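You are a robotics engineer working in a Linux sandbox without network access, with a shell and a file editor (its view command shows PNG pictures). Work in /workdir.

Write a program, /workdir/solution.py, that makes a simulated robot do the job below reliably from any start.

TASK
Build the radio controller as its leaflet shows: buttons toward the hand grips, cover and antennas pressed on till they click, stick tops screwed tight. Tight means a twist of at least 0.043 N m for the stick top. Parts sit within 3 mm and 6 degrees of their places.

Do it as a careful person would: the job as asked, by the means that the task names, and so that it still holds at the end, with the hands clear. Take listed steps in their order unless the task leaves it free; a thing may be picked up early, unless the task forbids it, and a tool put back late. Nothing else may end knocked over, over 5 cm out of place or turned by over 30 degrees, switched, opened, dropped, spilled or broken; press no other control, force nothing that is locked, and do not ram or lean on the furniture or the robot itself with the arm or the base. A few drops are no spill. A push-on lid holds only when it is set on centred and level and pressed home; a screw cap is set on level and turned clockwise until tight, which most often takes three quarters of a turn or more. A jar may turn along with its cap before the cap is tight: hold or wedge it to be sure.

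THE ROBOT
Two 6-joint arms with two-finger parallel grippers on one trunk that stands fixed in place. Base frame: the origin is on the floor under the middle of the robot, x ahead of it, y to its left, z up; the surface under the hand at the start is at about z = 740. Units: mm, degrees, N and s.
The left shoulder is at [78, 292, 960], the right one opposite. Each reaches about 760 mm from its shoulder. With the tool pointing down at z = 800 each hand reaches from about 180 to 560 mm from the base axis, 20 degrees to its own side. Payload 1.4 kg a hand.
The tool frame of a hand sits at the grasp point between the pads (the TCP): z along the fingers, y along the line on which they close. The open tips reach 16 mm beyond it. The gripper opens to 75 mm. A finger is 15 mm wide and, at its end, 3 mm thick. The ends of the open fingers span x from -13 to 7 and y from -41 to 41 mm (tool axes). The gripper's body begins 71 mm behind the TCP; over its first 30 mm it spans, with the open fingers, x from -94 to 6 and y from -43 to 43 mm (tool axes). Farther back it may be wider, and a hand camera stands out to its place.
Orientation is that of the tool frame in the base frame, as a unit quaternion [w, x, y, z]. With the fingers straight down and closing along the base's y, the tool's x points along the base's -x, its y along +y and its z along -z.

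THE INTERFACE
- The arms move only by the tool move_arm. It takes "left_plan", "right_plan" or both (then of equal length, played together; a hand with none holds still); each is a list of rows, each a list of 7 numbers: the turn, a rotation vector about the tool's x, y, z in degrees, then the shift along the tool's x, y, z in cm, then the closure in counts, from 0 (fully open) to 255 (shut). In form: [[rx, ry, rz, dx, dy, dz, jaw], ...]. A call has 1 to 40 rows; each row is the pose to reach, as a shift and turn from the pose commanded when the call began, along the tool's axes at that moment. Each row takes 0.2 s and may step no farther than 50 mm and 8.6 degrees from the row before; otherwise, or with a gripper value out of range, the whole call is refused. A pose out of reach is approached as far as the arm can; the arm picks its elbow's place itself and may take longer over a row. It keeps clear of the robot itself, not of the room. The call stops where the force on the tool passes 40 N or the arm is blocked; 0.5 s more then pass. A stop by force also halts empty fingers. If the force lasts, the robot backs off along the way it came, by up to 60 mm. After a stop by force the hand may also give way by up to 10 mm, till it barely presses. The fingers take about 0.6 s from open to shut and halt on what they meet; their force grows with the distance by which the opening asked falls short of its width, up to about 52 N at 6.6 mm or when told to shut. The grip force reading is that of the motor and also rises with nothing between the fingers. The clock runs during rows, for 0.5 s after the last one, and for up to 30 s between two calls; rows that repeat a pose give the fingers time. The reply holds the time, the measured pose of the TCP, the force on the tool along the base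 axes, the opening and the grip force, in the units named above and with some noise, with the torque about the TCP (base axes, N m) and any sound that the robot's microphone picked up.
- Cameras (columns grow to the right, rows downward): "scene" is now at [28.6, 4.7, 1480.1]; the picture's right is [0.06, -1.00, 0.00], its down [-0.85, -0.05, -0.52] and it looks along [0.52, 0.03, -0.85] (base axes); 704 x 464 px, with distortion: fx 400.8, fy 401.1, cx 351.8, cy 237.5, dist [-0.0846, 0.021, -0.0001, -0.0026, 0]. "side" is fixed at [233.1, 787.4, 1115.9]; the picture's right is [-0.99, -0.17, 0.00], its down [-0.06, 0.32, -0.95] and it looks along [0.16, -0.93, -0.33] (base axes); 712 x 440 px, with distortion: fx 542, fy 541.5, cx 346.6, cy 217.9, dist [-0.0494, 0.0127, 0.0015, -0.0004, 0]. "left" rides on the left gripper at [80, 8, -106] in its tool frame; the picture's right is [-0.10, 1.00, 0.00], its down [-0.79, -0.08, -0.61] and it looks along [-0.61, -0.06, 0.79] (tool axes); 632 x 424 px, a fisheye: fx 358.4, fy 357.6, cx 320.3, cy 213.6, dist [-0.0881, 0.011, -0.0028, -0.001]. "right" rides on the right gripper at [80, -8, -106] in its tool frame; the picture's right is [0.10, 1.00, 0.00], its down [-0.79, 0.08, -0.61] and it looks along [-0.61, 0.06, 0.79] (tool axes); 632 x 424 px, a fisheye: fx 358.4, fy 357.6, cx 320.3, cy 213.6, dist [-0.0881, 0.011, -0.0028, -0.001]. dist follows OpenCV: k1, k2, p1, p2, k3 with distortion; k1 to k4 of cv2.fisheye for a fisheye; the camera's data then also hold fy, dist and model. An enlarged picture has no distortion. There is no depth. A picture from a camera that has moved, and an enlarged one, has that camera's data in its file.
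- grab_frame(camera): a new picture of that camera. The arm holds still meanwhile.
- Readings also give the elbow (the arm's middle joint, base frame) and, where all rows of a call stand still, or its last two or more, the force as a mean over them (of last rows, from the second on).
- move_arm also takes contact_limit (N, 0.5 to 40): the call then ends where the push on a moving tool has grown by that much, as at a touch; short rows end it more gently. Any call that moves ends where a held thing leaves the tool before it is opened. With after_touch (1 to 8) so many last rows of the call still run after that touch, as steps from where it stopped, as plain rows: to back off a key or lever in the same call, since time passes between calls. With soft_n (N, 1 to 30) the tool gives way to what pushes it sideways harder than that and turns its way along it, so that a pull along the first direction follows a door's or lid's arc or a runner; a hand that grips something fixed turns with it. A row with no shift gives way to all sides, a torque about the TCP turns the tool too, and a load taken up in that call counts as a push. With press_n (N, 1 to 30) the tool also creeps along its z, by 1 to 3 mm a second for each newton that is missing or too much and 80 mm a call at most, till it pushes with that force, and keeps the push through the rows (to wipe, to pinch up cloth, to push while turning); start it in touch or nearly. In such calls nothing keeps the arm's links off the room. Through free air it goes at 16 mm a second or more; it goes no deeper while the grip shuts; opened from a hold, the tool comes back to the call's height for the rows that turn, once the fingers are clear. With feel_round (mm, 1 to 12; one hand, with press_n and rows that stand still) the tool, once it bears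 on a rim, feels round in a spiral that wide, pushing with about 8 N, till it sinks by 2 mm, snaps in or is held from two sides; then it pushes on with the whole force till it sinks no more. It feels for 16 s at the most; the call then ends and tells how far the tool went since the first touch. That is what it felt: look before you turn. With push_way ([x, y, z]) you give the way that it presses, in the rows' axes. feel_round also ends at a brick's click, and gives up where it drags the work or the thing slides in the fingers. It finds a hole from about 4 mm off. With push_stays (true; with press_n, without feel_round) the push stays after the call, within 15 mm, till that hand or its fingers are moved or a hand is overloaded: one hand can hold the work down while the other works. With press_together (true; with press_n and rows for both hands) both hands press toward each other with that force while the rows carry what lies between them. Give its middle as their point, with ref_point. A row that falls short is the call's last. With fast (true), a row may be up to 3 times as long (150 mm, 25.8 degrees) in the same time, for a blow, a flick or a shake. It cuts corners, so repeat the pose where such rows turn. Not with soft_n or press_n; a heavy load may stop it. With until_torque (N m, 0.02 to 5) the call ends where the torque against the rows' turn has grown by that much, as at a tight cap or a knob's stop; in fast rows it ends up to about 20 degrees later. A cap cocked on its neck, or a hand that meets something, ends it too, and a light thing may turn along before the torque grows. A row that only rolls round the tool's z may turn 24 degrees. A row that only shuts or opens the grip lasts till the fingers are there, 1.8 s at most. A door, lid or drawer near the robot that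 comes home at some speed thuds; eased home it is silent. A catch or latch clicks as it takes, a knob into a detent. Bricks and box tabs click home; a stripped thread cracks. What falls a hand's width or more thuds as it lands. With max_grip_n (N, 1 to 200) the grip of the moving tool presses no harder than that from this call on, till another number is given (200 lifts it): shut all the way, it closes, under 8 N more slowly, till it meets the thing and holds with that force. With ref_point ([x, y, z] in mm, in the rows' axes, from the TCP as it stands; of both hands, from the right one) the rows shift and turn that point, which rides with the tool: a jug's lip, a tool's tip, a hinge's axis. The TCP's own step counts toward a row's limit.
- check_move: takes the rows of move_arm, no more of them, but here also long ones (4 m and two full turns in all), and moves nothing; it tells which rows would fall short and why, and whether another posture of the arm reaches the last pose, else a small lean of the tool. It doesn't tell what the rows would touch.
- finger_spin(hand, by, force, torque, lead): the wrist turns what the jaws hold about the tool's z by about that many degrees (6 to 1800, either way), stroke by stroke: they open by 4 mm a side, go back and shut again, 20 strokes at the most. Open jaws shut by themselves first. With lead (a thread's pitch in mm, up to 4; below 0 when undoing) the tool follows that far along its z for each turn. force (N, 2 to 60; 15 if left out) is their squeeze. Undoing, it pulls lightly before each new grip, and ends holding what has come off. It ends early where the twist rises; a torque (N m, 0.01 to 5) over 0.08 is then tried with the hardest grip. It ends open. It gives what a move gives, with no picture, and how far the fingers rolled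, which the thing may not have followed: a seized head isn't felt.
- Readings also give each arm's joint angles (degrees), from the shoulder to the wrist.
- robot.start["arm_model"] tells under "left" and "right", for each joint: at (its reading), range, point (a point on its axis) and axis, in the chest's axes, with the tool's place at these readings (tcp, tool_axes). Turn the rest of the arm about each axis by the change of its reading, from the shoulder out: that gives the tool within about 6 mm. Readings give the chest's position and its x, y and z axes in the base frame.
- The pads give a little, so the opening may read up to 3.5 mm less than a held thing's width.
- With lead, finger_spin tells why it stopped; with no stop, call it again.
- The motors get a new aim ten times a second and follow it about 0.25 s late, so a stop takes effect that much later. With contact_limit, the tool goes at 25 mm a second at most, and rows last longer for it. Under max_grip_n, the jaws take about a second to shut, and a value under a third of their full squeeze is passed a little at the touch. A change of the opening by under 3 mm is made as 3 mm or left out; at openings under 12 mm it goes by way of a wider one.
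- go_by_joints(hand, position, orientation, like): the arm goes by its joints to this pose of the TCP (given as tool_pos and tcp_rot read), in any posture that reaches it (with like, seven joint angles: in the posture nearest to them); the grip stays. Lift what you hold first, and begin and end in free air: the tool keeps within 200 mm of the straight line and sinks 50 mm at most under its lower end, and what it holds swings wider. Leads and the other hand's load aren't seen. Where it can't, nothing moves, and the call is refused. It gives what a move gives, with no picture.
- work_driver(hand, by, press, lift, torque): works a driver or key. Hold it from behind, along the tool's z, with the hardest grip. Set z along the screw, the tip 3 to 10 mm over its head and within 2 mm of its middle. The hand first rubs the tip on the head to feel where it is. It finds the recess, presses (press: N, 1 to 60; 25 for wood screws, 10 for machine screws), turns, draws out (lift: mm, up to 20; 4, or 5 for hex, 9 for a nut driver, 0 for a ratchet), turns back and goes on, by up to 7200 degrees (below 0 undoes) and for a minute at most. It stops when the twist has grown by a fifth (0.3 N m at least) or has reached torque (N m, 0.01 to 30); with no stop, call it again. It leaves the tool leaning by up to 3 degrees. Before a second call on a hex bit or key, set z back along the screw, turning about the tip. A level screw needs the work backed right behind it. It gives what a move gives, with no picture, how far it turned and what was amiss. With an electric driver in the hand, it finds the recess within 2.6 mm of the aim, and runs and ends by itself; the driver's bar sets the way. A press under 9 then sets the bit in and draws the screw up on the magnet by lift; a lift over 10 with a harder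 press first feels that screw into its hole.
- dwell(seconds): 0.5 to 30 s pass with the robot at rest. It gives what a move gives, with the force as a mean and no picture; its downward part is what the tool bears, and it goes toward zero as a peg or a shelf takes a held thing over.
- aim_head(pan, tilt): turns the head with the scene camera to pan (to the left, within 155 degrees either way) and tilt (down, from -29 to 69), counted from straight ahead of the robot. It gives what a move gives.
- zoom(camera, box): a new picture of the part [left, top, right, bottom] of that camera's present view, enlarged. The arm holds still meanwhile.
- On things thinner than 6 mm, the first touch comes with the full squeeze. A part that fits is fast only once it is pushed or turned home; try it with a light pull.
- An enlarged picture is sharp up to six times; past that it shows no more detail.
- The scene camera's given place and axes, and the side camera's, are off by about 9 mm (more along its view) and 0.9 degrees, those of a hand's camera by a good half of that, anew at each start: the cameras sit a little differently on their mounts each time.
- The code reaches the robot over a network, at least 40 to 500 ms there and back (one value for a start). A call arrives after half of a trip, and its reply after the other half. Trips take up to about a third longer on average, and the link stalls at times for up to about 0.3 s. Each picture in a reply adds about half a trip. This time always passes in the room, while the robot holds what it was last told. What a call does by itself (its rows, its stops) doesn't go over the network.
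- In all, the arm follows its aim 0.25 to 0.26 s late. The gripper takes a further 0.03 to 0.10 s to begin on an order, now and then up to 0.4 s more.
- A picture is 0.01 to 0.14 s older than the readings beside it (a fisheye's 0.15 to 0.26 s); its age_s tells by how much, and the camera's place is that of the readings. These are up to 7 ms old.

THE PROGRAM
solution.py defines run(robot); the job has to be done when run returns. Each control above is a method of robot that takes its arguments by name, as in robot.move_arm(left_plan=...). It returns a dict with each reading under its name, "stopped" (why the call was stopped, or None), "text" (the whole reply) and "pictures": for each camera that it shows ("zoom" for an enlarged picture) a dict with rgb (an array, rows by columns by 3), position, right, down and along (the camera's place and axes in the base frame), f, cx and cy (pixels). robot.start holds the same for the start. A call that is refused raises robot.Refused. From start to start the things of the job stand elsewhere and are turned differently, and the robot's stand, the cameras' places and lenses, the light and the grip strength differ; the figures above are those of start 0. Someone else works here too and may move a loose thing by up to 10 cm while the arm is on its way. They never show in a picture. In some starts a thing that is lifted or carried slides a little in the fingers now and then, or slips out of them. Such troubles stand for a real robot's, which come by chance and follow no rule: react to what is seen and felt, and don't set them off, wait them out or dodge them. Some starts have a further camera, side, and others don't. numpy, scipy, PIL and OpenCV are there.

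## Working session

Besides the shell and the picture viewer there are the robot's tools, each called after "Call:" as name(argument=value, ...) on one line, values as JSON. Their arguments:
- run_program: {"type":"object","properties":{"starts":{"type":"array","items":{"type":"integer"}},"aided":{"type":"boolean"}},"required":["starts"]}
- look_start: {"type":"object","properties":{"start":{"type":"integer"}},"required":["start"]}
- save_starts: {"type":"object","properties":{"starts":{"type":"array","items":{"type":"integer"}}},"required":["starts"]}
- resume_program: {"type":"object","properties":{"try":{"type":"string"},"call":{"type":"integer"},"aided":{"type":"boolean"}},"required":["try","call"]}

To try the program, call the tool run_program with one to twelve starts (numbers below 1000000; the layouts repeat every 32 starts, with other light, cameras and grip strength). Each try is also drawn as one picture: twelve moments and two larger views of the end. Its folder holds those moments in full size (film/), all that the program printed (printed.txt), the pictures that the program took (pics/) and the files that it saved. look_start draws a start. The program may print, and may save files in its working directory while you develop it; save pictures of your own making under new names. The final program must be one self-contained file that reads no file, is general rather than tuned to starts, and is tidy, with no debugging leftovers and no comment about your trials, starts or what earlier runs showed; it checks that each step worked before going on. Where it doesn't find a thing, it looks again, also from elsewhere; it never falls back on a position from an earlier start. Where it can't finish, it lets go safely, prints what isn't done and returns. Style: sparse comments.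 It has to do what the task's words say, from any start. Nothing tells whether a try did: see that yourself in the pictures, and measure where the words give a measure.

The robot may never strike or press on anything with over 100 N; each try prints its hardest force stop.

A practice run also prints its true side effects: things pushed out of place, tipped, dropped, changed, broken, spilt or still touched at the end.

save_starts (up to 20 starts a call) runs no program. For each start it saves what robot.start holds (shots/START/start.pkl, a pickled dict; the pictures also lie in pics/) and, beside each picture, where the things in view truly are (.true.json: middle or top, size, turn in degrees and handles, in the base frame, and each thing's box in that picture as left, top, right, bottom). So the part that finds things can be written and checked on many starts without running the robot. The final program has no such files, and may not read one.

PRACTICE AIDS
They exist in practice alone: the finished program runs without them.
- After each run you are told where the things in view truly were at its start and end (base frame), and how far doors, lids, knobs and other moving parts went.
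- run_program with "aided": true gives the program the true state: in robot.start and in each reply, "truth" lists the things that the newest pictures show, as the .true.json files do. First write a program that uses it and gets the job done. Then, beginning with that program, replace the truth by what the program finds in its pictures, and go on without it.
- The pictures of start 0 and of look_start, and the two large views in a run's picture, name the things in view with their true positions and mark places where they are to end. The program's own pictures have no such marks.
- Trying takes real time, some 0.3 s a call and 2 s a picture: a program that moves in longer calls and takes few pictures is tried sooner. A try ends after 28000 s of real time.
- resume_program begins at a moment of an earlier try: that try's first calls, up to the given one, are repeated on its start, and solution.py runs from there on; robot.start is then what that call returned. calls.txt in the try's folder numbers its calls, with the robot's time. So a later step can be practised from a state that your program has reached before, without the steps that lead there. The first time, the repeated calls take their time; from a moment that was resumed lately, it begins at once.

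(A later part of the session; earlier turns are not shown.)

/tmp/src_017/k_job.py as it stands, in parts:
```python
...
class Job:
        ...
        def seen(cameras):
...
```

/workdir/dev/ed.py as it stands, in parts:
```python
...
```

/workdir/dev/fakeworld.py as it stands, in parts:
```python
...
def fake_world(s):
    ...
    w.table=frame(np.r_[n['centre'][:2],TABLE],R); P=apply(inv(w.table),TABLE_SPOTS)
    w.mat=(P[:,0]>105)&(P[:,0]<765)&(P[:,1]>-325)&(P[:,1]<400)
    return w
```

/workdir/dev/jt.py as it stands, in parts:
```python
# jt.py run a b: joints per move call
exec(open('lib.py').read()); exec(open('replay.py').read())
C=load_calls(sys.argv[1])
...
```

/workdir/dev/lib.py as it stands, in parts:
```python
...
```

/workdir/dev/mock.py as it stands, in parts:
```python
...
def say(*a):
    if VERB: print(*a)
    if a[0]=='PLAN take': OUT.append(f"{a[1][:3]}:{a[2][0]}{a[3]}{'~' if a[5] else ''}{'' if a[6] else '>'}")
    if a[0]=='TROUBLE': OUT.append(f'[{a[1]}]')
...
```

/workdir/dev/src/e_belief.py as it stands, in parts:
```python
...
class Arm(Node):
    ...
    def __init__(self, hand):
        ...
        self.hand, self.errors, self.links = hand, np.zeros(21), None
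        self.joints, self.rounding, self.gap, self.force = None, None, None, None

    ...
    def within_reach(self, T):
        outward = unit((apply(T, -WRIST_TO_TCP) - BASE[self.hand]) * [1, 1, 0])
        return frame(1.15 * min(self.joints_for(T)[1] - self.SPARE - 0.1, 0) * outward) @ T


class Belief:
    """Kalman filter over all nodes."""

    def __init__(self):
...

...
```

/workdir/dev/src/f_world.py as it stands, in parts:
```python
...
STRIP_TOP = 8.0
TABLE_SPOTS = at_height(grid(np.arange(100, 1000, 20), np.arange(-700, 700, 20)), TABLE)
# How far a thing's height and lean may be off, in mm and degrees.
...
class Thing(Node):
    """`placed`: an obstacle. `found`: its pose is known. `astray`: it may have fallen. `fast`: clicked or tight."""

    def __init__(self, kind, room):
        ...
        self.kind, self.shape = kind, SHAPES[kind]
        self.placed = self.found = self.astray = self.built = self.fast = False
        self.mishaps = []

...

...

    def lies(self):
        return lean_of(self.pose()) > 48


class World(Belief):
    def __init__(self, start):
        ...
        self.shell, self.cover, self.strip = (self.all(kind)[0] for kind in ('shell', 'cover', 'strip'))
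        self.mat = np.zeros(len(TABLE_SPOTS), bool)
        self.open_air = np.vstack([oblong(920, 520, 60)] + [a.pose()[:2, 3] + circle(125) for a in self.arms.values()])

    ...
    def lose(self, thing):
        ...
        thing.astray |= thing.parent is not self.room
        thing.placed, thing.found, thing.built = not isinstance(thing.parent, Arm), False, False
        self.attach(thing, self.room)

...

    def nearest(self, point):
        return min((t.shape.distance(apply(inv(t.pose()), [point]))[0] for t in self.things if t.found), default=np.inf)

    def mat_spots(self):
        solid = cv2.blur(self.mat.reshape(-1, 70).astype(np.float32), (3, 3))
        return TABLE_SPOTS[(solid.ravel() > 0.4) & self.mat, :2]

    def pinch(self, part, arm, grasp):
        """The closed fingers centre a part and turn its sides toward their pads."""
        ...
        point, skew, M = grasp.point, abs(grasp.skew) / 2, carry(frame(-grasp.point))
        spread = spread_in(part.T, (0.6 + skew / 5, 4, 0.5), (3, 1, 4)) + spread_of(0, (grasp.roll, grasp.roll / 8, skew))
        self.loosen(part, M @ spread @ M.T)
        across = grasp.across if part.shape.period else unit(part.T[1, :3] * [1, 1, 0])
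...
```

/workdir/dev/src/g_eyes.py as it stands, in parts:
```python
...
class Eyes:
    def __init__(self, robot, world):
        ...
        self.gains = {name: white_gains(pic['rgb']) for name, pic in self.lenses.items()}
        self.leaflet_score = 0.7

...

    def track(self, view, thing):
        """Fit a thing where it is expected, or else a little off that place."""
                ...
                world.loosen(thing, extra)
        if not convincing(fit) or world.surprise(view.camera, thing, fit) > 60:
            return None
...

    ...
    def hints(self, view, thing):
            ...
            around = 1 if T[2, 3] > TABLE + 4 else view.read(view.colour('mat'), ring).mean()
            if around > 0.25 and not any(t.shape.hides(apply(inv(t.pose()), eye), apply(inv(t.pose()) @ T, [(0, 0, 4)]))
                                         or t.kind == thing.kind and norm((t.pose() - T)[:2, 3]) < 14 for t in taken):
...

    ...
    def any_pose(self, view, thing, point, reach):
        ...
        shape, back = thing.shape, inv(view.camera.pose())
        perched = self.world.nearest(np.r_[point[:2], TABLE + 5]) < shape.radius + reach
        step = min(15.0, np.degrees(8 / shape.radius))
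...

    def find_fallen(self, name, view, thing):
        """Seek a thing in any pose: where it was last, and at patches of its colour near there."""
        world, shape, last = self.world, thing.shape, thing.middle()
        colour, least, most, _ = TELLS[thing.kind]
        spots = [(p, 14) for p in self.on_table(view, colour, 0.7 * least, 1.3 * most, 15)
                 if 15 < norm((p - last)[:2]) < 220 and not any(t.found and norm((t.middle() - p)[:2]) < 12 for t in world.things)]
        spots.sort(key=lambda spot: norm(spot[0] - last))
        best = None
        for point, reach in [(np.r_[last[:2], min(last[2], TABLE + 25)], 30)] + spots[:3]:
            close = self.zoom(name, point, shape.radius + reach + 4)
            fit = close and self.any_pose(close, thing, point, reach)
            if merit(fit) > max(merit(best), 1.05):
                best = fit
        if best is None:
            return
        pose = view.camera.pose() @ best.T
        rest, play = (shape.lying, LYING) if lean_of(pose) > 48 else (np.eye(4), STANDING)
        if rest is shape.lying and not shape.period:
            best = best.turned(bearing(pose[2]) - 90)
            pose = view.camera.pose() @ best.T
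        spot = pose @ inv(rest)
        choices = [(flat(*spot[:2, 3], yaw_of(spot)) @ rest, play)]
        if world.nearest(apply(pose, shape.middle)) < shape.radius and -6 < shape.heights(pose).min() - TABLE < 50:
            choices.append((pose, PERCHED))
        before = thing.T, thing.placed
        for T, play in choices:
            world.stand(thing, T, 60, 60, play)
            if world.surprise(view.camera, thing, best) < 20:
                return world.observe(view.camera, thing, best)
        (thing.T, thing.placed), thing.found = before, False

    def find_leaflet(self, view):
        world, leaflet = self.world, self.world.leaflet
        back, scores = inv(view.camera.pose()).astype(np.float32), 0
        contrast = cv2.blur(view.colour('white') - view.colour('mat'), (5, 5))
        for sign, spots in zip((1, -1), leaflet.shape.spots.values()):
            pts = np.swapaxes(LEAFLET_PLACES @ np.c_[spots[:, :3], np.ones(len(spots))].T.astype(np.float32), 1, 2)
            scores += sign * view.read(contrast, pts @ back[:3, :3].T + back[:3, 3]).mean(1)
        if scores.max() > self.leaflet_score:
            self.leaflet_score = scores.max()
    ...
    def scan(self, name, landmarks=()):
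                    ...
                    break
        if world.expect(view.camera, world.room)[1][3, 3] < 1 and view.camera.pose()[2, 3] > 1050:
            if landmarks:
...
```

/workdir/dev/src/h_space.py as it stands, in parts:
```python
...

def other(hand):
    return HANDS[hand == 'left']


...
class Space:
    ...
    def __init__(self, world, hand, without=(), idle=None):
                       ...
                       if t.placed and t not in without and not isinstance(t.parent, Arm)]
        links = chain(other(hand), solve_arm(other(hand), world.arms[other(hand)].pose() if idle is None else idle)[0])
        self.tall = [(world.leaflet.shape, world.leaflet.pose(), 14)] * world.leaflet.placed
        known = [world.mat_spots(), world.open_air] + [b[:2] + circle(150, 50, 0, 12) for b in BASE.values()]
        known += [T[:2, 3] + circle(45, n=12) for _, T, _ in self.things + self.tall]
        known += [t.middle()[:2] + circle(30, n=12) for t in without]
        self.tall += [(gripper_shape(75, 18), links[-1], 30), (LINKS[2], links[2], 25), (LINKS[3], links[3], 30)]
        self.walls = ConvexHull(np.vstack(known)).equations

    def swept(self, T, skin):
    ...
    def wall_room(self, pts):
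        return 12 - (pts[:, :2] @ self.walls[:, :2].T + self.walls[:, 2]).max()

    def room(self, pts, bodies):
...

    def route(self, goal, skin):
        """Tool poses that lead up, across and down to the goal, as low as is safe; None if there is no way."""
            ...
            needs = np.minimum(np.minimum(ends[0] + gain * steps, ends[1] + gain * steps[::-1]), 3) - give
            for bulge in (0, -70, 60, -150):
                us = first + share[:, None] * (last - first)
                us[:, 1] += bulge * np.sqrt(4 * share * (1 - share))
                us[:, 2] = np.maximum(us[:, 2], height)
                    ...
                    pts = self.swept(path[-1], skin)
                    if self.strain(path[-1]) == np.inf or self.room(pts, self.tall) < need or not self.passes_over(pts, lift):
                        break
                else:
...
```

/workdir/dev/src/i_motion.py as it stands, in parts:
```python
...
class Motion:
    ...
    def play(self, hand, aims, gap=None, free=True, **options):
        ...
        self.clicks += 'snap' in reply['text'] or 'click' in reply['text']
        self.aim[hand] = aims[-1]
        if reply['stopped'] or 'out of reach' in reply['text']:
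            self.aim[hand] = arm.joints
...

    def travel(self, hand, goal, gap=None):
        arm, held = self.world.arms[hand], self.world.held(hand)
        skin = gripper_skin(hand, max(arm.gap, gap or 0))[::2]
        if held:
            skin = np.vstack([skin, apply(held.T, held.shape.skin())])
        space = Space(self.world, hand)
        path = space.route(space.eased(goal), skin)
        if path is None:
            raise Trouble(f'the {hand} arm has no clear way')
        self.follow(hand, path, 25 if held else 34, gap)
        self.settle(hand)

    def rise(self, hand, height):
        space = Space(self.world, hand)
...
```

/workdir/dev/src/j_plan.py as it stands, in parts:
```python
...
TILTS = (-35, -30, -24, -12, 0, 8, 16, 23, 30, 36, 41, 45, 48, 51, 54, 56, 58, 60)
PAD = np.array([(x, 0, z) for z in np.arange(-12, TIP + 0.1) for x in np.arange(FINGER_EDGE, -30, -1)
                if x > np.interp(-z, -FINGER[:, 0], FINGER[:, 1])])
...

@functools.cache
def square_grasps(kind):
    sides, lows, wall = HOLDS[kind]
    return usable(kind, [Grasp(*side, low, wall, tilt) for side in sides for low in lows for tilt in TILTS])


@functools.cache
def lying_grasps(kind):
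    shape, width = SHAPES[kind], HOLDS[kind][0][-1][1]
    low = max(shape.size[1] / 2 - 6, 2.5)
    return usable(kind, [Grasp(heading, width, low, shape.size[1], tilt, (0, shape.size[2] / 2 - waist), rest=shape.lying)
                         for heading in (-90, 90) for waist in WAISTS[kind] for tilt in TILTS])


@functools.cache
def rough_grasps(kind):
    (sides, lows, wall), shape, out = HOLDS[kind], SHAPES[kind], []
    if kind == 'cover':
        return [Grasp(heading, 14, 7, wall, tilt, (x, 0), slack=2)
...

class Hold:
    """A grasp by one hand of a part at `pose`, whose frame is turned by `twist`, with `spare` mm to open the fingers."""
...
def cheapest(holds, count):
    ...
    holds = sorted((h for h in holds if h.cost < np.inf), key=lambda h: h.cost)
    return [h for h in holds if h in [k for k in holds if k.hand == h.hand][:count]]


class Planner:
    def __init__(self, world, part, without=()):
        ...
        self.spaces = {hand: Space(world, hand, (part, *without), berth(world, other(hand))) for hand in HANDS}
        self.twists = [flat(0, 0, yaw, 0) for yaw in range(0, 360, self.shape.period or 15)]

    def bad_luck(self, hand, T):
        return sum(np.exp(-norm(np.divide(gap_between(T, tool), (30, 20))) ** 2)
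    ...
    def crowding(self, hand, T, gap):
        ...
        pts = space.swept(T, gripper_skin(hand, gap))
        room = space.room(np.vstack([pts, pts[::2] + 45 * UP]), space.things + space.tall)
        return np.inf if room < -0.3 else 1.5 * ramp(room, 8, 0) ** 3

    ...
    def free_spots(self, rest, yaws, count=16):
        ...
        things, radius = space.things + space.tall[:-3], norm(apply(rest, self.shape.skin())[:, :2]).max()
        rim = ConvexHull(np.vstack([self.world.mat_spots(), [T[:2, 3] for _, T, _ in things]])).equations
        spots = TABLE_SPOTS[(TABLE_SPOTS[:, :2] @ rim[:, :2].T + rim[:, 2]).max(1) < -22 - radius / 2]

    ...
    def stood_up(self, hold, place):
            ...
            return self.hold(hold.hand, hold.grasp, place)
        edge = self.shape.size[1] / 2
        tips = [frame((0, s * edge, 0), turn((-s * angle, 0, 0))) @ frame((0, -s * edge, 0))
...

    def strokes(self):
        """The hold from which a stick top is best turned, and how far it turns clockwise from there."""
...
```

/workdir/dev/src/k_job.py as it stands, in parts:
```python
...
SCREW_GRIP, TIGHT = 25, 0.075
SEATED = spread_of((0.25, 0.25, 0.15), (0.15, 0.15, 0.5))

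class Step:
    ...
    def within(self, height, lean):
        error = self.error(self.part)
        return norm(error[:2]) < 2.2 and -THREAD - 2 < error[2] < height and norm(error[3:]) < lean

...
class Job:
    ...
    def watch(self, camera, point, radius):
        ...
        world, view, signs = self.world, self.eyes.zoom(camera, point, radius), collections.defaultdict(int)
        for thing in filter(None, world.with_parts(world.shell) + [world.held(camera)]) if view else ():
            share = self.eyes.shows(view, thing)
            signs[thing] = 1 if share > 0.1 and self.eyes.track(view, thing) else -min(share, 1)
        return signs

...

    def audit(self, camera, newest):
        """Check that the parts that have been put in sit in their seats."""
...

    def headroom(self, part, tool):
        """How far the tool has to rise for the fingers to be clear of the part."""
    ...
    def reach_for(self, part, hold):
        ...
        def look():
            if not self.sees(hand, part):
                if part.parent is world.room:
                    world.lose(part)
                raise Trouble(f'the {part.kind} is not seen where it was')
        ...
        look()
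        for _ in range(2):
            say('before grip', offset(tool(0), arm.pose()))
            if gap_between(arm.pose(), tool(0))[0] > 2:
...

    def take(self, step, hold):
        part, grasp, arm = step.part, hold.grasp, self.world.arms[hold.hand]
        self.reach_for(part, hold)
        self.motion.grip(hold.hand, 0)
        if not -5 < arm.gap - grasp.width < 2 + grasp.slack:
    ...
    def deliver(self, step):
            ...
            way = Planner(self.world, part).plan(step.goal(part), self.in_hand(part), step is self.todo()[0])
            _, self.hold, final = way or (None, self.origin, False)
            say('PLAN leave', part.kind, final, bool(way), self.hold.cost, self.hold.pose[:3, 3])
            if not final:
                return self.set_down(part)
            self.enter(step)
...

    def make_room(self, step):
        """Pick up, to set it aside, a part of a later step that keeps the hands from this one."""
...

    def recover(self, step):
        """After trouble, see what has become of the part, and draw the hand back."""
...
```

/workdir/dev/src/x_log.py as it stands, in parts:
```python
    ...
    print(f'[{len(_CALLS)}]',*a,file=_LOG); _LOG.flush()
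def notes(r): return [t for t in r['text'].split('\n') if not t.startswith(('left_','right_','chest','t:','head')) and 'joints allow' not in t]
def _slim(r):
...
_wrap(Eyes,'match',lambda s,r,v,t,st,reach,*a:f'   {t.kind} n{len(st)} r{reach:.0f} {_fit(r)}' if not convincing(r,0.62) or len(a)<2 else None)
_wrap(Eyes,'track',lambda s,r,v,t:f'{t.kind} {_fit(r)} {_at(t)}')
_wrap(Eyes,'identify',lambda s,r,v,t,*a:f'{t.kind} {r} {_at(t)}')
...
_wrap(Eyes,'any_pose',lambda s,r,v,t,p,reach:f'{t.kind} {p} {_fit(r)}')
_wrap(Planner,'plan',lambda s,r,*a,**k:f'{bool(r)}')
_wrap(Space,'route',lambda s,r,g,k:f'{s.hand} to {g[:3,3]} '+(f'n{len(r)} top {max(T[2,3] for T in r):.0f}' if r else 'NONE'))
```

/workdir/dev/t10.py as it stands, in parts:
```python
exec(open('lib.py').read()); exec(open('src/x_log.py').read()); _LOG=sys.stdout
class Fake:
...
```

```bash
cd /workdir/dev; python3 - <<'E'
from ed import *
# world
sub('f_world.py',"np.arange(100, 1000, 20), np.arange(-700, 700, 20)","np.arange(100, 1000, 10), np.arange(-700, 700, 10)")
sub('f_world.py',"self.mat.reshape(-1, 70).astype(np.float32), (3, 3))","self.mat.reshape(-1, 140).astype(np.float32), (5, 5))")
sub('f_world.py','''    """`placed`: an obstacle. `found`: its pose is known. `astray`: it may have fallen. `fast`: clicked or tight."""
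''','''    """`placed`: an obstacle. `found`: its pose is known. `astray`: it may have fallen. `built`: in its seat.
    `fast`: clicked or tight. `fixed`: seen to be home, so that it moves only with the shell."""
''')
sub('f_world.py',"self.built = self.fast = False","self.built = self.fast = self.fixed = False")
sub('f_world.py',"        thing.placed, thing.found, thing.built = not isinstance(thing.parent, Arm), False, False\n","        thing.placed = not isinstance(thing.parent, Arm)\n        thing.found = thing.built = thing.fixed = False\n")
sub('f_world.py',"        self.mat = np.zeros(len(TABLE_SPOTS), bool)\n","        self.mat, self.bumps = np.zeros(len(TABLE_SPOTS), bool), 0\n")
cut('f_world.py',"    def nearest(self, point):","    def mat_spots",'''    def nearest(self, pts):
        return min((t.shape.distance(apply(inv(t.pose()), pts)).min() for t in self.things if t.found), default=np.inf)

''')
sub('f_world.py',"""        spread = spread_in(part.T, (0.6 + skew / 5, 4, 0.5), (3, 1, 4)) + spread_of(0, (grasp.roll, grasp.roll / 8, skew))
""","""        turns = abs(grasp.roll) * (np.abs(np.cross(UP, grasp.across)) + 0.12) + skew * UP
        spread = spread_in(part.T, (0.6 + skew / 5, 4, 0.5), (3, 1, 4)) + spread_of(0, turns)
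""")
sub('f_world.py',"""    def lies(self):
""","""    def hides(self, eye, point):
        back = inv(self.pose())
        return self.shape.hides(apply(back, eye), apply(back, [point]))[0]

    def lies(self):
""")
# space
sub('h_space.py',"""        links = chain(other(hand)""","""        self.rods = np.array([(*apply(T, (0, 0, z)), 5 + 2 * margin) for shape, T, margin in self.things
                              for z in np.arange(shape.size[2] - 4, 30, -8)]).reshape(-1, 4)
        links = chain(other(hand)""")
sub('h_space.py',"circle(45, n=12) for _, T, _ in self.things + self.tall]","circle(34, n=12) for _, T, _ in self.things + self.tall]")
sub('h_space.py',"        self.walls = ConvexHull(np.vstack(known)).equations\n","        self.walls = ConvexHull(np.vstack(known)).equations + [0, 0, 6 * world.bumps]\n")
sub('h_space.py',"world.leaflet.pose(), 14)]","world.leaflet.pose(), 14 + 3 * world.bumps)]")
sub('h_space.py',"        return 12 - (pts[:, :2] @ self.walls[:, :2].T + self.walls[:, 2]).max()\n",'''        return -(pts[:, :2] @ self.walls[:, :2].T + self.walls[:, 2]).max()

    def rod_room(self, T, gap):
        """The hand's distance from thin upright things, which could slip between the points of its skin."""
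        return (gripper_shape(round(gap), 0).distance(apply(inv(T), self.rods[:, :3])) - self.rods[:, 3]).min(initial=60)
''')
sub('h_space.py',"def route(self, goal, skin):","def route(self, goal, skin, gap):")
sub('h_space.py',"""                    if self.strain(path[-1]) == np.inf or self.room(pts, self.tall) < need or not self.passes_over(pts, lift):
""","""                    if self.strain(path[-1]) == np.inf or self.room(pts, self.tall) < need \\
                            or not self.passes_over(pts, lift) or self.rod_room(raised(path[-1], -lift), gap) < 0:
""")
# motion
sub('i_motion.py',"""        self.aim[hand] = aims[-1]
        if reply['stopped']""","""        self.world.bumps += 'leant on' in reply['text']
        self.aim[hand] = aims[-1]
        if reply['stopped']""")
cut('i_motion.py',"    def travel(self","    def rise(self",'''    def travel(self, hand, goal, gap=None):
        arm, held, space = self.world.arms[hand], self.world.held(hand), Space(self.world, hand)
        goal, widest = space.eased(goal), max(arm.gap, gap or 0)
        skin = gripper_skin(hand, widest)[::2]
        path = space.route(goal, np.vstack([skin, apply(held.T, held.shape.skin())]) if held else skin, widest)
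        if path is None:
            raise Trouble(f'the {hand} arm has no clear way')
        self.follow(hand, path, 25 if held else 34, gap)
        self.settle(hand)
        if gap_between(arm.pose(), goal)[0] > 16:
            raise Trouble(f'the {hand} arm falls short of its goal')

''')
# eyes
cut('g_eyes.py',"    def track(self, view, thing):","        if not convincing(fit) or world.surprise(view.camera, thing, fit) > 60",'''    def track(self, view, thing, may_shift=True):
        """Fit a thing where it is expected, or else a little off that place."""
        world, mover = self.world, thing.parent if thing.fixed else thing
        if view is None or not thing.found:
            return None
        fit = self.measure(view, thing)
        if may_shift and (not convincing(fit, 0.62) or world.surprise(view.camera, thing, fit) > 30):
            play = ((3, 0.7, 3), (1.5, 6, 1.5)) if isinstance(thing.parent, Arm) else ((5, 5, 0.3), (0.3, 0.3, 5))
            extra, M = spread_in(mover.T, *play), carry(inv(mover.pose()) @ thing.pose())
            other = self.measure(view, thing, M @ extra @ M.T)
            if convincing(other, 0.55, 0.35) and (fit is None or other.score > fit.score + 0.06
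                                                  or world.surprise(view.camera, thing, fit) > 30):
                fit = other
                world.loosen(mover, extra)
''')
sub('g_eyes.py',"not any(t.shape.hides(apply(inv(t.pose()), eye), apply(inv(t.pose()) @ T, [(0, 0, 4)]))","not any(t.hides(eye, apply(T, (0, 0, 4)))")
sub('g_eyes.py',"self.world.nearest(np.r_[point[:2], TABLE + 5])","self.world.nearest([np.r_[point[:2], TABLE + 5]])")
cut('g_eyes.py',"    def find_fallen(self","    def find_leaflet",'''    def find_fallen(self, name, view, thing):
        """Seek a thing in any pose: where it was last, and at patches of its colour near there."""
        shape, last, eye = thing.shape, thing.middle(), view.camera.pose()
        (colour, least, most, _), known = TELLS[thing.kind], [t for t in self.world.things if t.found]
        spots = [p for p in self.on_table(view, colour, 0.7 * least, 1.3 * most, 15) if 15 < norm((p - last)[:2]) < 300]
        spots.sort(key=lambda p: norm(p - last) + 200 * any(t.hides(eye[:3, 3], p) for t in known))
        fits = []
        for point, reach in [(np.r_[last[:2], min(last[2], TABLE + 25)], 30)] + [(p, 14) for p in spots[:3]]:
            close = self.zoom(name, point, shape.radius + reach + 4)
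            fit = close and self.any_pose(close, thing, point, reach)
            if merit(fit) > 1.05 and not any(t.kind == thing.kind and t.hides(eye[:3, 3], apply(eye, 1.2 * apply(fit.T, shape.middle)))
                                             for t in known):
                fits.append(fit)
        if fits:
            self.enter_fallen(view, thing, max(fits, key=merit))

    def enter_fallen(self, view, thing, fit):
        """Enter a thing as resting on the mat if the fit and its neighbours allow that, or else as perched on them."""
        world, shape, eye, before = self.world, thing.shape, view.camera.pose(), (thing.T, thing.placed)
        rest, play = (shape.lying, LYING) if lean_of(eye @ fit.T) > 48 else (np.eye(4), STANDING)
        if rest is shape.lying and not shape.period:
            fit = fit.turned(bearing((eye @ fit.T)[2]) - 90)
        pose, rim = eye @ fit.T, shape.edges[::3, :3]
        sight = apply(pose, shape.middle) - eye[:3, 3]
        spot = eye[:3, 3] + sight * (TABLE + apply(rest, shape.middle)[2] - eye[2, 3]) / sight[2]
        level = flat(*spot[:2], yaw_of(pose @ inv(rest))) @ rest
        choices = [(level, play)] * int(world.nearest(apply(level, rim)) > -3)
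        if world.nearest(apply(pose, rim)) < 12 and -8 < shape.heights(pose).min() - TABLE < 50:
            choices.append((pose, PERCHED))
        for T, play in choices:
            world.stand(thing, T, 60, 60, play)
            if world.surprise(view.camera, thing, fit) < 20:
                world.observe(view.camera, thing, fit)
                if play is PERCHED and world.shell.shape.box_distance(apply(inv(world.shell.pose()) @ T, rim)).min() < 8:
                    world.attach(thing, world.shell)
                return
        (thing.T, thing.placed), thing.found = before, False

''')
# plan
cut('j_plan.py',"@functools.cache\ndef rough_grasps","class Hold",'''@functools.cache
def rough_grasps(kind, roll):
    (sides, lows, wall), shape, out = HOLDS[kind], SHAPES[kind], []
    if kind == 'cover':
        return [Grasp(heading, 14, 7, wall, tilt, (x, 0), slack=2)
                for heading, x, tilt in grid((-90, 90), (-66.5, 66.5), (-20, -10, 0, 10, 20))]
    for (heading, width), tilt in grid(sides, TILTS):
        low = wall - 7 if tilt > 50 and kind != 'antenna' else lows[-1]
        low = wall / 2 if roll and shape.period else low
        length, ahead = shape.size[:2].sum() - width, turn((0, 0, heading))[:2, 0]
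        skews = [s for s in range(-42, 43, 14) if np.tan(np.radians(abs(s))) <= length / width * bool(shape.period)]
        for skew, shift in grid(skews, {0, 7 - length / 2, length / 2 - 7} if shape.period else (-1.5,)):
            slack = width * np.cos(np.radians(skew)) + min(length, 34) * np.sin(np.radians(abs(skew))) - width + 1
            out += [Grasp(heading, width, low, wall, tilt, shift * ahead, skew, slack + roll / 7, roll=r) for r in {-roll, roll}]
    return usable(kind, out)


''')
sub('j_plan.py',"PAD = np.array","""# How far the hand may lean sideways to fetch a part that it can't get otherwise.
ROLLS = collections.defaultdict(lambda: (0, 14), cover=(0,), antenna=(0,), top=(0, 14, 25, 33))
Way = collections.namedtuple('Way', 'cost take leave final', defaults=(np.inf, None, None, False))
PAD = np.array""")
sub('j_plan.py',"""        room = space.room(np.vstack([pts, pts[::2] + 45 * UP]), space.things + space.tall)
""","""        room = min(space.room(np.vstack([pts, pts[::2] + 45 * UP]), space.things + space.tall), space.rod_room(T, gap) / 2)
""")
sub('j_plan.py',"        spots = TABLE_SPOTS[(TABLE_SPOTS[:, :2] @ rim[:, :2].T + rim[:, 2]).max(1) < -22 - radius / 2]","        spots = TABLE_SPOTS[(TABLE_SPOTS[:, :2] @ rim[:, :2].T + rim[:, 2]).max(1) < -26 - radius / 2]")
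cut('j_plan.py',"        edge = self.shape.size[1] / 2","    def strokes(self):",'''        axis = hold.grasp.across
        edge = np.cross(axis, UP) * self.shape.size / 2
        tips = [frame(s * edge, turn(s * angle * axis)) @ frame(-s * edge)
                for s, angle in grid((-1, 1), (8, 15) if self.part.lies() else (4,) * (hold.grasp.tilt > 50))]
        return self.hold(hold.hand, hold.grasp, place, [twist @ tip for tip, twist in grid([np.eye(4)] + tips, self.twists)])

    def stopover(self, takes, places, onward):
        """The best way to put the part at one of the places, so that one of the holds `onward` can be had there."""
        ways = []
        for place in places if takes and onward else []:
            rest = min(h.cost + self.hold(h.hand, h.grasp, place).cost for h in onward)
            for take in takes if rest < np.inf else []:
                stop = self.stood_up(take, place) if lean_of(place) < 1 else self.hold(take.hand, take.grasp, place)
                ways.append(Way(take.cost + stop.cost + rest + self.toll, take, stop))
        return easiest(ways)

    def takes(self):
        kind, pose = self.part.kind, self.part.pose()
        if self.part.lies():
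            return self.holds(lying_grasps(kind), pose)
        takes = self.holds(square_grasps(kind), pose)
        for roll in ROLLS[kind]:
            if min(h.cost for h in takes) > 4 + roll / 10:
                takes += self.holds(rough_grasps(kind, roll), pose)
        return takes

    def plan(self, goal, held=None, due=True):
        """The holds at which to take the part and to leave it, at the goal or at a stop on the way."""
        @functools.cache
        def seat(hand, grasp):
            hold = Hold(np.inf, hand, grasp) if grasp.slack else self.hold(hand, grasp, goal)
            if hold.cost < np.inf:
                spare = self.world.arms[hand].joints_for(hold.tool())[1]
                hold.cost += ((180 - lean_of(grasp.T)) / 34) ** 4 + 2 * ramp(spare, 20, 5)
            return hold
        kind, lies = self.part.kind, self.part.lies()
        takes = [held] if held else cheapest(self.takes(), 200)
        direct = easiest(Way(t.cost + seat(t.hand, t.grasp).cost, t, seat(t.hand, t.grasp), True) for t in takes if due)
        seats = cheapest([seat(*way) for way in grid(HANDS, square_grasps(kind))], 2)
        if not takes or not seats or direct.cost <= takes[0].cost + seats[0].cost + self.toll:
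            return direct
        steep = [t for t in takes if t.grasp.T[2, 2] < -0.4]
        way = easiest([direct, self.stopover(cheapest(steep, 6 if lies else 3), self.upright_spots(8 if lies else 16), seats)])
        if lies and not way.take:
            grasps = [g for g in lying_grasps(kind) if g.T[2, 2] < -0.4]
            onward = cheapest([self.stood_up(Hold(0, hand, grasp), place)
                               for hand, grasp, place in grid(HANDS, grasps, self.upright_spots(3))], 4)
            way = self.stopover(cheapest(takes, 2), self.free_spots(self.shape.lying, range(0, 360, 45), 5), onward)
        return way

''')
sub('j_plan.py',"""    return [h for h in holds if h in [k for k in holds if k.hand == h.hand][:count]]
""","""    kept = {h for hand in HANDS for h in [k for k in holds if k.hand == hand][:count]}
    return [h for h in holds if h in kept]


def easiest(ways):
    return min([Way(), *ways], key=lambda way: way.cost)
""")
sub('j_plan.py',"""self.shape.period or 15)]
""","""self.shape.period or 15)]
        self.toll = 2.0 if part.kind == 'antenna' else 1.5
""")
# job
sub('k_job.py',"""        error = self.error(self.part)
        return norm(error[:2]) < 2.2 and""","""        error, aside = self.error(self.part), 2.2 if self.part.shape.period and not self.part.fast else 5
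        return norm(error[:2]) < aside and""")
cut('k_job.py',"        for thing in filter(None, world.with_parts(world.shell)","        return signs","""        things = filter(None, world.with_parts(world.shell) + [world.held(camera)]) if view else ()
        shares, anchored = {thing: self.eyes.shows(view, thing) for thing in things}, False
        for thing in sorted(shares, key=lambda t: -shares[t] * t.shape.size[0]):
            rigid = thing.fixed or thing is world.shell
            fits = shares[thing] > 0.1 and bool(self.eyes.track(view, thing, not (rigid and anchored)))
            signs[thing], anchored = 1 if fits else -min(shares[thing], 1), anchored or fits and rigid
""")
cut('k_job.py',"    def audit(self","    def headroom",'''    def inspect(self, part):
        """Look at a part that lies loose on the shell till it is known how it lies."""
        for camera in itertools.islice(self.viewpoints(part), 8):
            self.watch(camera, part.middle(), part.shape.radius + 50)
            if np.trace(self.world.expect(self.world.shell, part)[1][:3, :3]) < 2:
                return

    def audit(self, camera, newest):
        """Check that the newest part, and those that could have come loose, sit in their seats."""
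        world = self.world
        if not world.shell.found:
            self.seek([world.shell])
        signs, covered = self.watch(camera, newest.middle(), 85), world.cover.built
        for step in self.steps:
            part = step.part
            if part and part.built and (part is newest or not covered):
                if signs[part] < (1 if part is newest else -0.6) and not self.confirm(part):
                    world.lose(part)
                part.built = part.found and step.seated()
                part.fixed = step.done()
                if part is newest or not part.built:
                    say('RESULT', part.kind, step.error(part), part.found, part.built, part.fast)
                if part.fixed:
                    home = raised(step.goal(part), -THREAD * (part.kind == 'top'))
                    world.put(part, world.shell, inv(world.shell.pose()) @ home, SEATED)

''')
sub('k_job.py',"                if part.parent is world.room:\n                    world.lose(part)","                if not part.built:\n                    world.lose(part)")
cut('k_job.py',"        for _ in range(2):\n            say('before grip'","    def take(self","""        for near in (2, 2, 2.5, 3.5, 5):
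            say('before grip', offset(tool(0), arm.pose()))
            if gap_between(arm.pose(), tool(0))[0] < near:
                return
            motion.follow(hand, [tool(0)])
        raise Trouble(f'the fingers do not get round the {part.kind}')

""")
sub('k_job.py',"""            _, self.hold, final = way or (None, self.origin, False)
            say('PLAN leave', part.kind, final, bool(way), self.hold.cost, self.hold.pose[:3, 3])
            if not final:
""","""            self.hold = way.leave or self.origin
            say('PLAN leave', part.kind, way.final, way.cost, self.hold.cost, self.hold.pose[:3, 3])
            if not way.final:
""")
sub('k_job.py',"""        part, grasp, arm = step.part, hold.grasp, self.world.arms[hold.hand]
""","""        part, grasp, arm = step.part, hold.grasp, self.world.arms[hold.hand]
        say('PLAN take', part.kind, hold.hand, grasp.tilt, grasp.width, grasp.slack, grasp.skew, grasp.roll, round(hold.cost, 1), part.lies())
""")
cut('k_job.py',"    def make_room(self","    def recover(self",'''    def clearing(self, step, budget):
        """A later step and a way to set its part aside, such that this step then costs less than the budget."""
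        world, part, goal = self.world, step.part, step.goal(step.part)

        def distance(thing):
            return min(norm((thing.pose() - T)[:2, 3]) for T in (part.pose(), goal)) - thing.shape.size[2]
        near = sorted((t for t in world.things if t.kind in HOLDS.keys() - {step.kind} and t.found
                       and t.parent is world.room and distance(t) < 140), key=distance)
        if not near or Planner(world, part, near).plan(goal).cost + 4 >= budget:
            return None
        for group in [[t] for t in near] + [near]:
            rest = budget - 2 - Planner(world, part, group).plan(goal).cost
            for thing in group if rest > 2 else ():
                later = next(s for s in self.todo() if s.kind == thing.kind)
                way = Planner(world, thing).plan(later.goal(thing), due=False)
                if way.take and way.take.cost + way.leave.cost < rest:
                    later.part = thing
                    return later, way

    def advance(self, step):
        """Do the next thing that a step needs."""
        world, ways = self.world, {}
        if step.held():
            return self.deliver(step)
        self.hold = None
        parts = [step.part] if step.part and step.part.built else [t for t in world.all(step.kind) if not t.built]
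        self.seek([world.shell] + parts)
        for part in sorted(parts, key=lambda t: norm(step.error(t)[:3]) * (0.2 if t is step.part else 1)):
            if part.parent is world.shell and not part.built:
                self.inspect(part)
            step.part = part
            part.built = step.seated() and (part.fast or step.pushes is not CLICK)
            if part.built:
                world.attach(part, world.shell)
                return self.audit('scene', part) if step.done() else self.screw(step)
            ways[part] = Planner(world, part).plan(step.goal(part))
            if ways[part].cost < AWKWARD:
                return self.take(step, ways[part].take)
        step.part, way = min(ways.items(), key=lambda pair: pair[1].cost)
        self.step, way = self.clearing(step, min(way.cost, 99)) or (step, way)
        if way.take:
            return self.take(self.step, way.take)
        step.tries += 9
        with contextlib.suppress(Stuck):
            self.seek(world.things)
        raise Trouble(f'there is no way to get hold of the {step.title}')

''')
sub('k_job.py',"SEATED = spread_of","# The cost of a way above which it is worth setting other parts aside.\nAWKWARD = 9\nSEATED = spread_of")
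s=open('/workdir/dev/mock.py').read()
s=s.replace("""{'~' if a[5] else ''}{'' if a[6] else '>'}")""","""{'~' if a[5] else ''}{'R%d'%a[7] if a[7] else ''}{'L' if a[9] else ''}")
    if a[0]=='PLAN leave' and not a[2]: OUT[-1]+='>' if a[3]<np.inf else '<'""")
open('/workdir/dev/mock.py','w').write(s)
s=open('/workdir/dev/fakeworld.py').read().replace("P[:,0]<765","P[:,0]<753"); open('/workdir/dev/fakeworld.py','w').write(s)
sub('x_log.py',"_wrap(Eyes,'track',lambda s,r,v,t:","_wrap(Eyes,'track',lambda s,r,v,t,*a:")
sub('x_log.py',"f'{bool(r)}')","f'{s.part.kind} {r.cost:.1f}')")
sub('x_log.py',"lambda s,r,g,k:","lambda s,r,g,*k:")
sub('x_log.py',"and 'joints allow' not in t]","and 'joints allow' not in t and 'as a mean' not in t and 'stops so far' not in t]")
E
export OMP_NUM_THREADS=1; (python3 mock.py 13 20 30 > /tmp/m1.txt 2>&1 &) ; python3 mock.py 28 2 12 > /tmp/m2.txt 2>&1; sleep 5; cat /tmp/m1.txt /tmp/m2.txt
```

```text
13 red:r0 blu:r0 bat:r0 mod:r-24> mod:r0 cov:r-20~> cov:r0 ant:r0> top:r-24 top:r54> top:r0 ant:r0 ant:r0 | 824s sim 28s cpu
20 red:l-12 blu:l0 bat:r16 mod:l30 cov:r8 top:r48> top:l0 top:r56~R-14> top:l0 ant:r0 ant:r-12 | 824s sim 23s cpu
28 red:l8 blu:r0 ant:r0> bat:r-24~> bat:r0 mod:r0 cov:l-20~> cov:r8 top:r0 top:r-24 ant:r0 ant:r0 | 798s sim 25s cpu
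2 red:l-24~> red:l0 blu:l-24 [the left arm has no clear way] bat:r23 mod:l30 cov:l0 top:l0 top:r-12 ant:l0 ant:l23 | 785s sim 17s cpu
12 red:l0 blu:l23 ant:r41> bat:l56~> bat:l0 mod:r-12> mod:l0 cov:r30> cov:l16 top:l0 top:l-12 ant:l0 ant:r45 | 932s sim 27s cpu
```

```bash
cd /workdir/dev; export OMP_NUM_THREADS=1; (python3 mock.py 0 1 3 4 5 6 7 8 9 10 11 14 15 > /tmp/m1.txt 2>&1 &) ; python3 mock.py 16 17 18 19 21 22 23 24 25 26 27 29 30 31 > /tmp/m2.txt 2>&1; cat /tmp/m1.txt /tmp/m2.txt | grep "\[\|ant:[rl][-0-9]*>\|R-\?[0-9]\|<"; V=1 python3 mock.py 2 | grep -B5 -A2 "^TROUBLE"
```

```text
0 red:l-12 blu:l0 bat:r30 mod:r41> mod:l0 cov:l8 top:l0 top:r-12 ant:l36 ant:r45> ant:l0 | 804s sim 17s cpu
10 red:l0 blu:l0 bat:r23 mod:r30 cov:l0 top:l0 top:r-12 ant:l36 ant:r51> ant:l0 | 783s sim 15s cpu
24 red:l0 blu:l0 bat:l0 mod:r36 cov:l16 top:l0 top:r30 ant:l30 ant:l48> ant:l0 | 767s sim 16s cpu
26 red:l-12 ant:l30> ant:r41> blu:l51> blu:l0 bat:r0> bat:l-12 mod:l16 cov:l0~> cov:l8 top:l0 top:r48> top:l0 ant:l0 ant:l0 | 891s sim 35s cpu
27 red:l0 blu:l30 bat:r30 mod:l30 cov:l23 top:r30 top:r-12 ant:r51> ant:l23 ant:r60> ant:r30 | 886s sim 13s cpu
29 red:l0 blu:l23 bat:r-12 mod:r30 cov:r-12 top:r45> top:l0 top:r-24 [the right arm has no clear way] top:r-24 ant:r51> ant:l0 ant:r51> ant:l23 | 909s sim 20s cpu
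30 red:l0 blu:l0 bat:r0 mod:r-12> mod:l0 cov:r0 top:l0 ant:r41> top:r51> top:l0 ant:l0 ant:l30 | 835s sim 31s cpu
31 red:r0 blu:r0 bat:r0 mod:r-12 cov:r0 top:r0 ant:r0> top:r48> top:r0 ant:r0 ant:r0 | 776s sim 31s cpu
PLAN take blue left -24 40 0 0 0 0.5 False
before grip [-0. -0.  0.  0. -0. -0.]
held [-0. -0. -0.  0. -0.  0.] 39 0
PLAN leave blue True 1.6334859079239414 1.6334859079239414 [400.55  94.8  744.9 ]
blue gimbal: the left arm has no clear way
TROUBLE the left arm has no clear way
held [-0. -0. -0.  0. -0.  0.] 39 0
PLAN leave blue True 2.3334859079239587 2.3334859079239587 [400.55  94.8  744.9 ]
blue gimbal: the left arm has no clear way
TROUBLE the left arm has no clear way
held [-0. -0. -0.  0. -0.  0.] 39 0
PLAN leave blue True 2.6739507789354455 2.6739507789354455 [400.55  94.8  744.9 ]
```

```bash
cd /workdir/dev; cat > t36.py <<'E'
# t36.py layout: why routes fail in the mock
import sys; L=int(sys.argv[1]); __name__='x'
exec(open('mock.py').read())
r0=Space.route; seen=[]
def route(self,goal,skin,gap):
    p=r0(self,goal,skin,gap)
    if p is None and not seen:
        seen.append(1)
        first,last=self.polar(self.arm.pose()),self.polar(goal); print(first.round(),last.round(),[self.room(self.swept(T, skin), self.tall) for T in (self.arm.pose(), goal)])
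        for h in (800,830,860,890,920,950,1000):
            o=[]
            for s in np.linspace(0,1,7):
                u=first+s*(last-first); u[2]=max(u[2],h); T=self.from_polar(u); pts=self.swept(T,skin)
                o.append(f"{'S' if self.strain(T)==np.inf else '-'}{'-' if self.passes_over(pts,9) else 'P'}{'R' if self.rod_room(raised(T,-9),gap)<0 else '-'}{self.room(pts,self.tall):.0f}/{self.wall_room(pts):.0f}")
            print(h,' '.join(o))
        raise SystemExit
    return p
Space.route=route
r,j,w=make(L); go(r,j)
E
export OMP_NUM_THREADS=1; python3 t36.py 2 & python3 t36.py 29; wait
```

```text
(no output)
```

```bash
cd /workdir/dev; export OMP_NUM_THREADS=1; (V=1 python3 t36.py 2 | tail -8 >/tmp/m1.txt) & V=1 python3 t36.py 29 | tail -8; wait; cat /tmp/m1.txt
```

```text
[  0. 264. 970.   0.  -0.  -0.] [ 17. 424. 796.  -7. -23. 108.] [30, np.float64(19.14223063512088)]
800 ---30/31 ---30/37 ---15/15 ----12/-12 ----20/-20 ----10/-10 ---19/19
830 ---30/31 ---30/37 ---15/15 ----12/-12 ----20/-20 ----10/-10 ---19/19
860 ---30/31 ---30/37 ---15/15 ----12/-12 ----20/-20 ----10/-10 ---19/19
890 ---30/31 ---30/37 ---15/15 ----12/-12 ----20/-20 ----10/-10 ---19/19
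920 ---30/31 ---30/37 ---15/15 ----12/-12 ----20/-20 ----10/-10 ---19/19
950 ---30/31 ---30/37 ---15/15 ----12/-12 ----20/-20 ----10/-10 ---19/19
1000 ---30/31 ---30/37 ---15/15 ----12/-12 ----20/-20 ----10/-10 ---19/19
[-28. 260. 791.  24.  -0.   0.] [-39. 484. 807.  21.  12. -29.] [30, np.float64(23.104304936506054)]
800 ---30/244 -P-30/268 -P-30/229 -P-30/190 -P-30/150 -P-30/111 -P-23/72
830 ---30/246 ---30/268 ---30/229 ---30/190 -P-30/150 ---30/111 S--6/72
860 ---30/246 ---30/268 ---30/229 ---30/190 ---30/150 ---29/111 S--26/72
890 ---30/244 ---30/268 ---30/229 ---30/190 ---30/150 S--29/111 S--10/72
920 ---30/244 ---30/268 ---30/229 ---30/190 S--30/150 S--14/111 S--14/80
950 ---30/244 ---30/268 ---30/229 S--30/190 S--30/150 S--30/111 S--17/92
1000 S--30/244 S--30/268 S--30/229 S--30/190 S--30/150 S--29/117 S--29/115
```

```bash
cd /workdir/dev; python3 - <<'E'
from ed import *
sub('h_space.py',"""            for bulge in (0, -70, 60, -150):
""","""            for detour in DETOURS:
""")
sub('h_space.py',"us[:, 1] += bulge * np.sqrt(4 * share * (1 - share))","us[:, :2] += np.outer(np.sqrt(4 * share * (1 - share)), detour)")
sub('h_space.py',"""

def other(hand):""","""# Ways to bend a path, in degrees round the arm's base and in mm away from it.
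DETOURS = ((0, 0), (0, -70), (0, 60), (12, -30), (-12, -30), (0, -150))


def other(hand):""")
cut('e_belief.py',"        return frame(1.15 * min(","\n\nclass Belief","""        for _ in range(4):
            short = self.SPARE - self.joints_for(T)[1]
            if short < 0:
                break
            T = frame(-1.15 * (short + 0.1) * outward) @ T
        return T
""")
E
sed -n 1,10p src/h_space.py | cut -c1-80; export OMP_NUM_THREADS=1; python3 mock.py 2 & python3 mock.py 29; wait
cat > t37.py <<'E'
# plan with the current source in a replayed world: t37.py run call kind
exec(open('lib.py').read()); exec(open('replay.py').read())
j=replay(sys.argv[1],int(sys.argv[2])); o=j.world
w=World(j.eyes.robot.start)
for a,b in zip(w.things+[w.leaflet],o.things+[o.leaflet]):
    if b.placed: w.stand(a,b.pose(),1,1); a.built=b.built
for h in HANDS: vars(w.arms[h]).update({k:getattr(o.arms[h],k) for k in('errors','joints','rounding')}); w.arms[h].links=None
ms=o.mat_spots(); E=ConvexHull(ms).equations; w.mat=(TABLE_SPOTS[:,:2]@E[:,:2].T+E[:,2]).max(1)<0.1
part=w.all(sys.argv[3])[0]; goal=[s for s in steps_of_leaflet(w) if s.kind==part.kind][0].goal(part)
for wo in ([],w.all('antenna'),w.all('antenna')+w.all('top')):
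    t=time.time(); y=Planner(w,part,wo).plan(goal); print(len(wo),y.cost,y.take and (y.take.cost,vars(y.take.grasp)['tilt'],y.take.grasp.width,y.take.grasp.skew,y.take.grasp.roll),time.time()-t)
E
python3 t37.py 019_start28 113 battery | tail -3
```

```text
# -------------------------------------------------------------- free space

# Points of the gripper, each with the distance that the controller keeps betwee
GUARD = np.array([(x, y, z, 36) for x in (-89, -42, 5) for y in (-62, -31, 0, 31
                 + [(-6, s * (36 - z / 4.6), z, 48) for s in (-1, 1) for z in (1
# Ways to bend a path, in degrees round the arm's base and in mm away from it.
DETOURS = ((0, 0), (0, -70), (0, 60), (12, -30), (-12, -30), (0, -150))

2 red:l-24~> red:l0 blu:l-24 [the left arm has no clear way] bat:r23 mod:l30 cov:l0 top:l0 top:r-12 ant:l0 ant:l23 | 784s sim 19s cpu
29 red:l0 blu:l23 bat:r-12 mod:r30 cov:r-12 top:r45> top:l0 top:r-24 ant:r51> ant:l0 ant:r51> ant:l23 | 907s sim 20s cpu
0 inf None 1.0915567874908447
2 inf None 0.841947078704834
4 inf None 0.8092007637023926
```

```bash
cd /workdir/dev; cat >> t37.py <<'E'
pl=Planner(w,part,w.all('antenna')+w.all('top')); sp=pl.spaces['right']
print([(np.round(e[:2],2).tolist(),round(e[2])) for e in sp.walls if e[1]<-0.5], part.pose()[:3,3])
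for roll in (0,14,22):
    out=[]
    for gr in rough_grasps(part.kind,roll):
        for tw in pl.twists:
            T=part.pose()@tw@gr.T
            if sp.strain(T)<np.inf:
                sk=gripper_skin('right',gr.width+gr.slack+3.5); pts=sp.swept(T,sk); k=(pts[:,:2]@sp.walls[:,:2].T+sp.walls[:,2]).max(1).argmax()
                out.append((round(sp.wall_room(pts)),round(sp.room(pts,sp.things),1),round(pts[:,2].min()-740,1),gr.tilt,gr.width,gr.skew,gr.roll,round(sp.strain(T),1),sk[k].round().tolist() if k<len(sk) else 'wrist',sp.arm.joints_for(T)[0].round().tolist()))
    for o in sorted(out,key=lambda o:-o[0])[:5]: print(*o)
E
python3 t37.py 019_start28 113 battery | tail -16
```

```text
[([-0.61, -0.79], -462), ([-0.79, -0.61], -499), ([0.71, -0.71], -969), ([-0.06, -1.0], -464), ([0.0, -1.0], -480), ([-0.38, -0.92], -397), ([-0.36, -0.93], -389), ([-0.26, -0.97], -413), ([-0.31, -0.95], -398)] [ 182.72 -446.93  739.99]
-14 -14.4 5.6 -35 30 42 0 0.2 [6.0, -53.0, -41.0] [-25.0, 37.0, 40.0, -51.0, -21.0, 40.0]
-15 -14.8 12.1 -30 30 42 0 0.2 [6.0, -53.0, -41.0] [-27.0, 33.0, 42.0, -55.0, -18.0, 43.0]
-18 -18.3 12.2 -24 30 42 0 0.4 [106.0, -23.0, -122.0] [-28.0, 28.0, 46.0, -58.0, -15.0, 46.0]
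-19 -19.4 5.6 -35 30 28 0 0.7 wrist [-31.0, 38.0, 38.0, -48.0, -17.0, 32.0]
-20 -19.6 5.6 -35 30 42 0 0.0 [6.0, -53.0, -41.0] [-25.0, 39.0, 35.0, -49.0, -21.0, 40.0]
-6 -18.0 -9.0 -35 30 28 -14 0.6 [-98.0, -53.0, -41.0] [-25.0, 37.0, 43.0, -55.0, -25.0, 21.0]
-6 -18.7 -9.3 -35 30 42 -14 0.3 [6.0, -29.0, 16.0] [-21.0, 35.0, 46.0, -61.0, -28.0, 30.0]
-9 -18.7 -9.3 -35 30 42 -14 0.0 [6.0, -29.0, 16.0] [-21.0, 37.0, 42.0, -59.0, -28.0, 30.0]
-9 -9.4 -0.1 -30 30 42 -14 0.2 [6.0, -54.0, -41.0] [-22.0, 32.0, 46.0, -63.0, -26.0, 34.0]
-10 -9.8 0.2 -30 30 28 -14 0.5 [-98.0, -53.0, -41.0] [-26.0, 34.0, 43.0, -57.0, -23.0, 23.0]
-9 -32.9 -16.4 -35 30 42 -22 0.6 [6.0, -29.0, 16.0] [-18.0, 37.0, 45.0, -63.0, -33.0, 25.0]
-12 -31.9 -16.0 -35 30 28 -22 0.6 [-98.0, -53.0, -41.0] [-22.0, 39.0, 41.0, -55.0, -30.0, 14.0]
-15 -14.9 -7.1 -30 30 28 -22 0.4 [-98.0, -53.0, -41.0] [-22.0, 36.0, 41.0, -58.0, -28.0, 17.0]
-19 -31.9 -16.0 -35 30 28 -22 0.0 [-98.0, -53.0, -41.0] [-22.0, 41.0, 36.0, -52.0, -30.0, 14.0]
-30 -30.1 -6.2 -30 30 14 -22 0.4 [-98.0, -51.0, -41.0] [-27.0, 38.0, 38.0, -52.0, -25.0, 7.0]
```

```bash
cd /workdir/dev; python3 - <<'E'
from ed import *
cut('g_eyes.py',"        if world.expect(view.camera, world.room)[1][3, 3] < 1",None,"""        if landmarks and name == 'scene':
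            self.find_leaflet(view)
        if name == 'scene':
            self.mat_seen = np.maximum(self.mat_seen, cv2.erode(view.colour('mat'), np.ones((3, 3), np.uint8)))
            world.lay_mat(view.read(self.mat_seen, apply(inv(view.camera.pose()), TABLE_SPOTS)) > 0.8)
""")
sub('g_eyes.py',"self.leaflet_score = 0.7","self.leaflet_score, self.mat_seen = 0.7, 0")
cut('f_world.py',"    def mat_spots(self):","    def pinch",'''    def lay_mat(self, seen):
        """Outline the mat from the table spots where it shows. It is an oblong, of which corners may be hidden."""
        seen = cv2.morphologyEx(seen.reshape(-1, 140).astype(np.uint8), cv2.MORPH_OPEN, np.ones((4, 4), np.uint8)[:3, :3])
        if seen.any():
            rim = cv2.convexHull(TABLE_SPOTS[seen.ravel() > 0, :2].astype(np.float32))
            box = cv2.boxPoints(cv2.minAreaRect(rim))
            self.mat = box if cv2.contourArea(box) < 1.25 * cv2.contourArea(rim) else rim[:, 0]
            self.dbg = rim, box, seen

''')
sub('f_world.py',"np.ones((4, 4), np.uint8)[:3, :3]","np.ones((3, 3), np.uint8)")
sub('f_world.py',"np.zeros(len(TABLE_SPOTS), bool), 0","np.zeros((0, 2)), 0")
sub('h_space.py',"world.mat_spots()","world.mat"); sub('j_plan.py',"world.mat_spots()","world.mat")
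E
cat > t38.py <<'E'
# survey of the current source against recorded runs: mat outline in table axes
exec(open('lib.py').read()); exec(open('replay.py').read()); exec(open('fakeworld.py').read())
import glob,io
say=lambda *a:None
ims=[]
for d in sys.argv[1:]:
    s=int(d.split('start')[1]); r=Replay(d,60); j=Job(r)
    with contextlib.redirect_stdout(io.StringIO()):
        try: j.survey()
        except (Done,Trouble): pass
    w=j.world; B=inv(fake_world(s).table); rim,box,seen=w.dbg
    P=apply(B,at_height(box,740))[:,:2]; P=P[np.argsort(P[:,0]+0.1*P[:,1])]
    print(s,r.k,'ratio %.2f'%(cv2.contourArea(box)/cv2.contourArea(rim)),P.round().astype(int).tolist(),'rim max',round(apply(B,at_height(rim[:,0],740))[:,0].max()),flush=True)
E
sed -i 's/^    w.mat=.*/    w.lay_mat((P[:,0]>105)\&(P[:,0]<756)\&(P[:,1]>-325)\&(P[:,1]<400))/' fakeworld.py
export OMP_NUM_THREADS=1; cd ../runs; A=$(ls -d 019_*); B=$(ls -d 018_*); cd ../dev; python3 t38.py $A > /tmp/m1.txt 2>&1 & python3 t38.py $B >/tmp/m2.txt 2>&1; wait; cat /tmp/m1.txt /tmp/m2.txt
```

```text
Traceback (most recent call last):
  File "/workdir/dev/t38.py", line 11, in <module>
    w=j.world; B=inv(fake_world(s).table); rim,box,seen=w.dbg
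                                                        ^^^^^
AttributeError: 'World' object has no attribute 'dbg'
1 47 ratio 1.29 [[100, -328], [100, 262], [740, -328], [740, 262]] rim max 740
12 33 ratio 1.28 [[103, -318], [103, 382], [747, -318], [747, 382]] rim max 747
Traceback (most recent call last):
  File "/workdir/dev/t38.py", line 11, in <module>
    w=j.world; B=inv(fake_world(s).table); rim,box,seen=w.dbg
                                                        ^^^^^
AttributeError: 'World' object has no attribute 'dbg'
```

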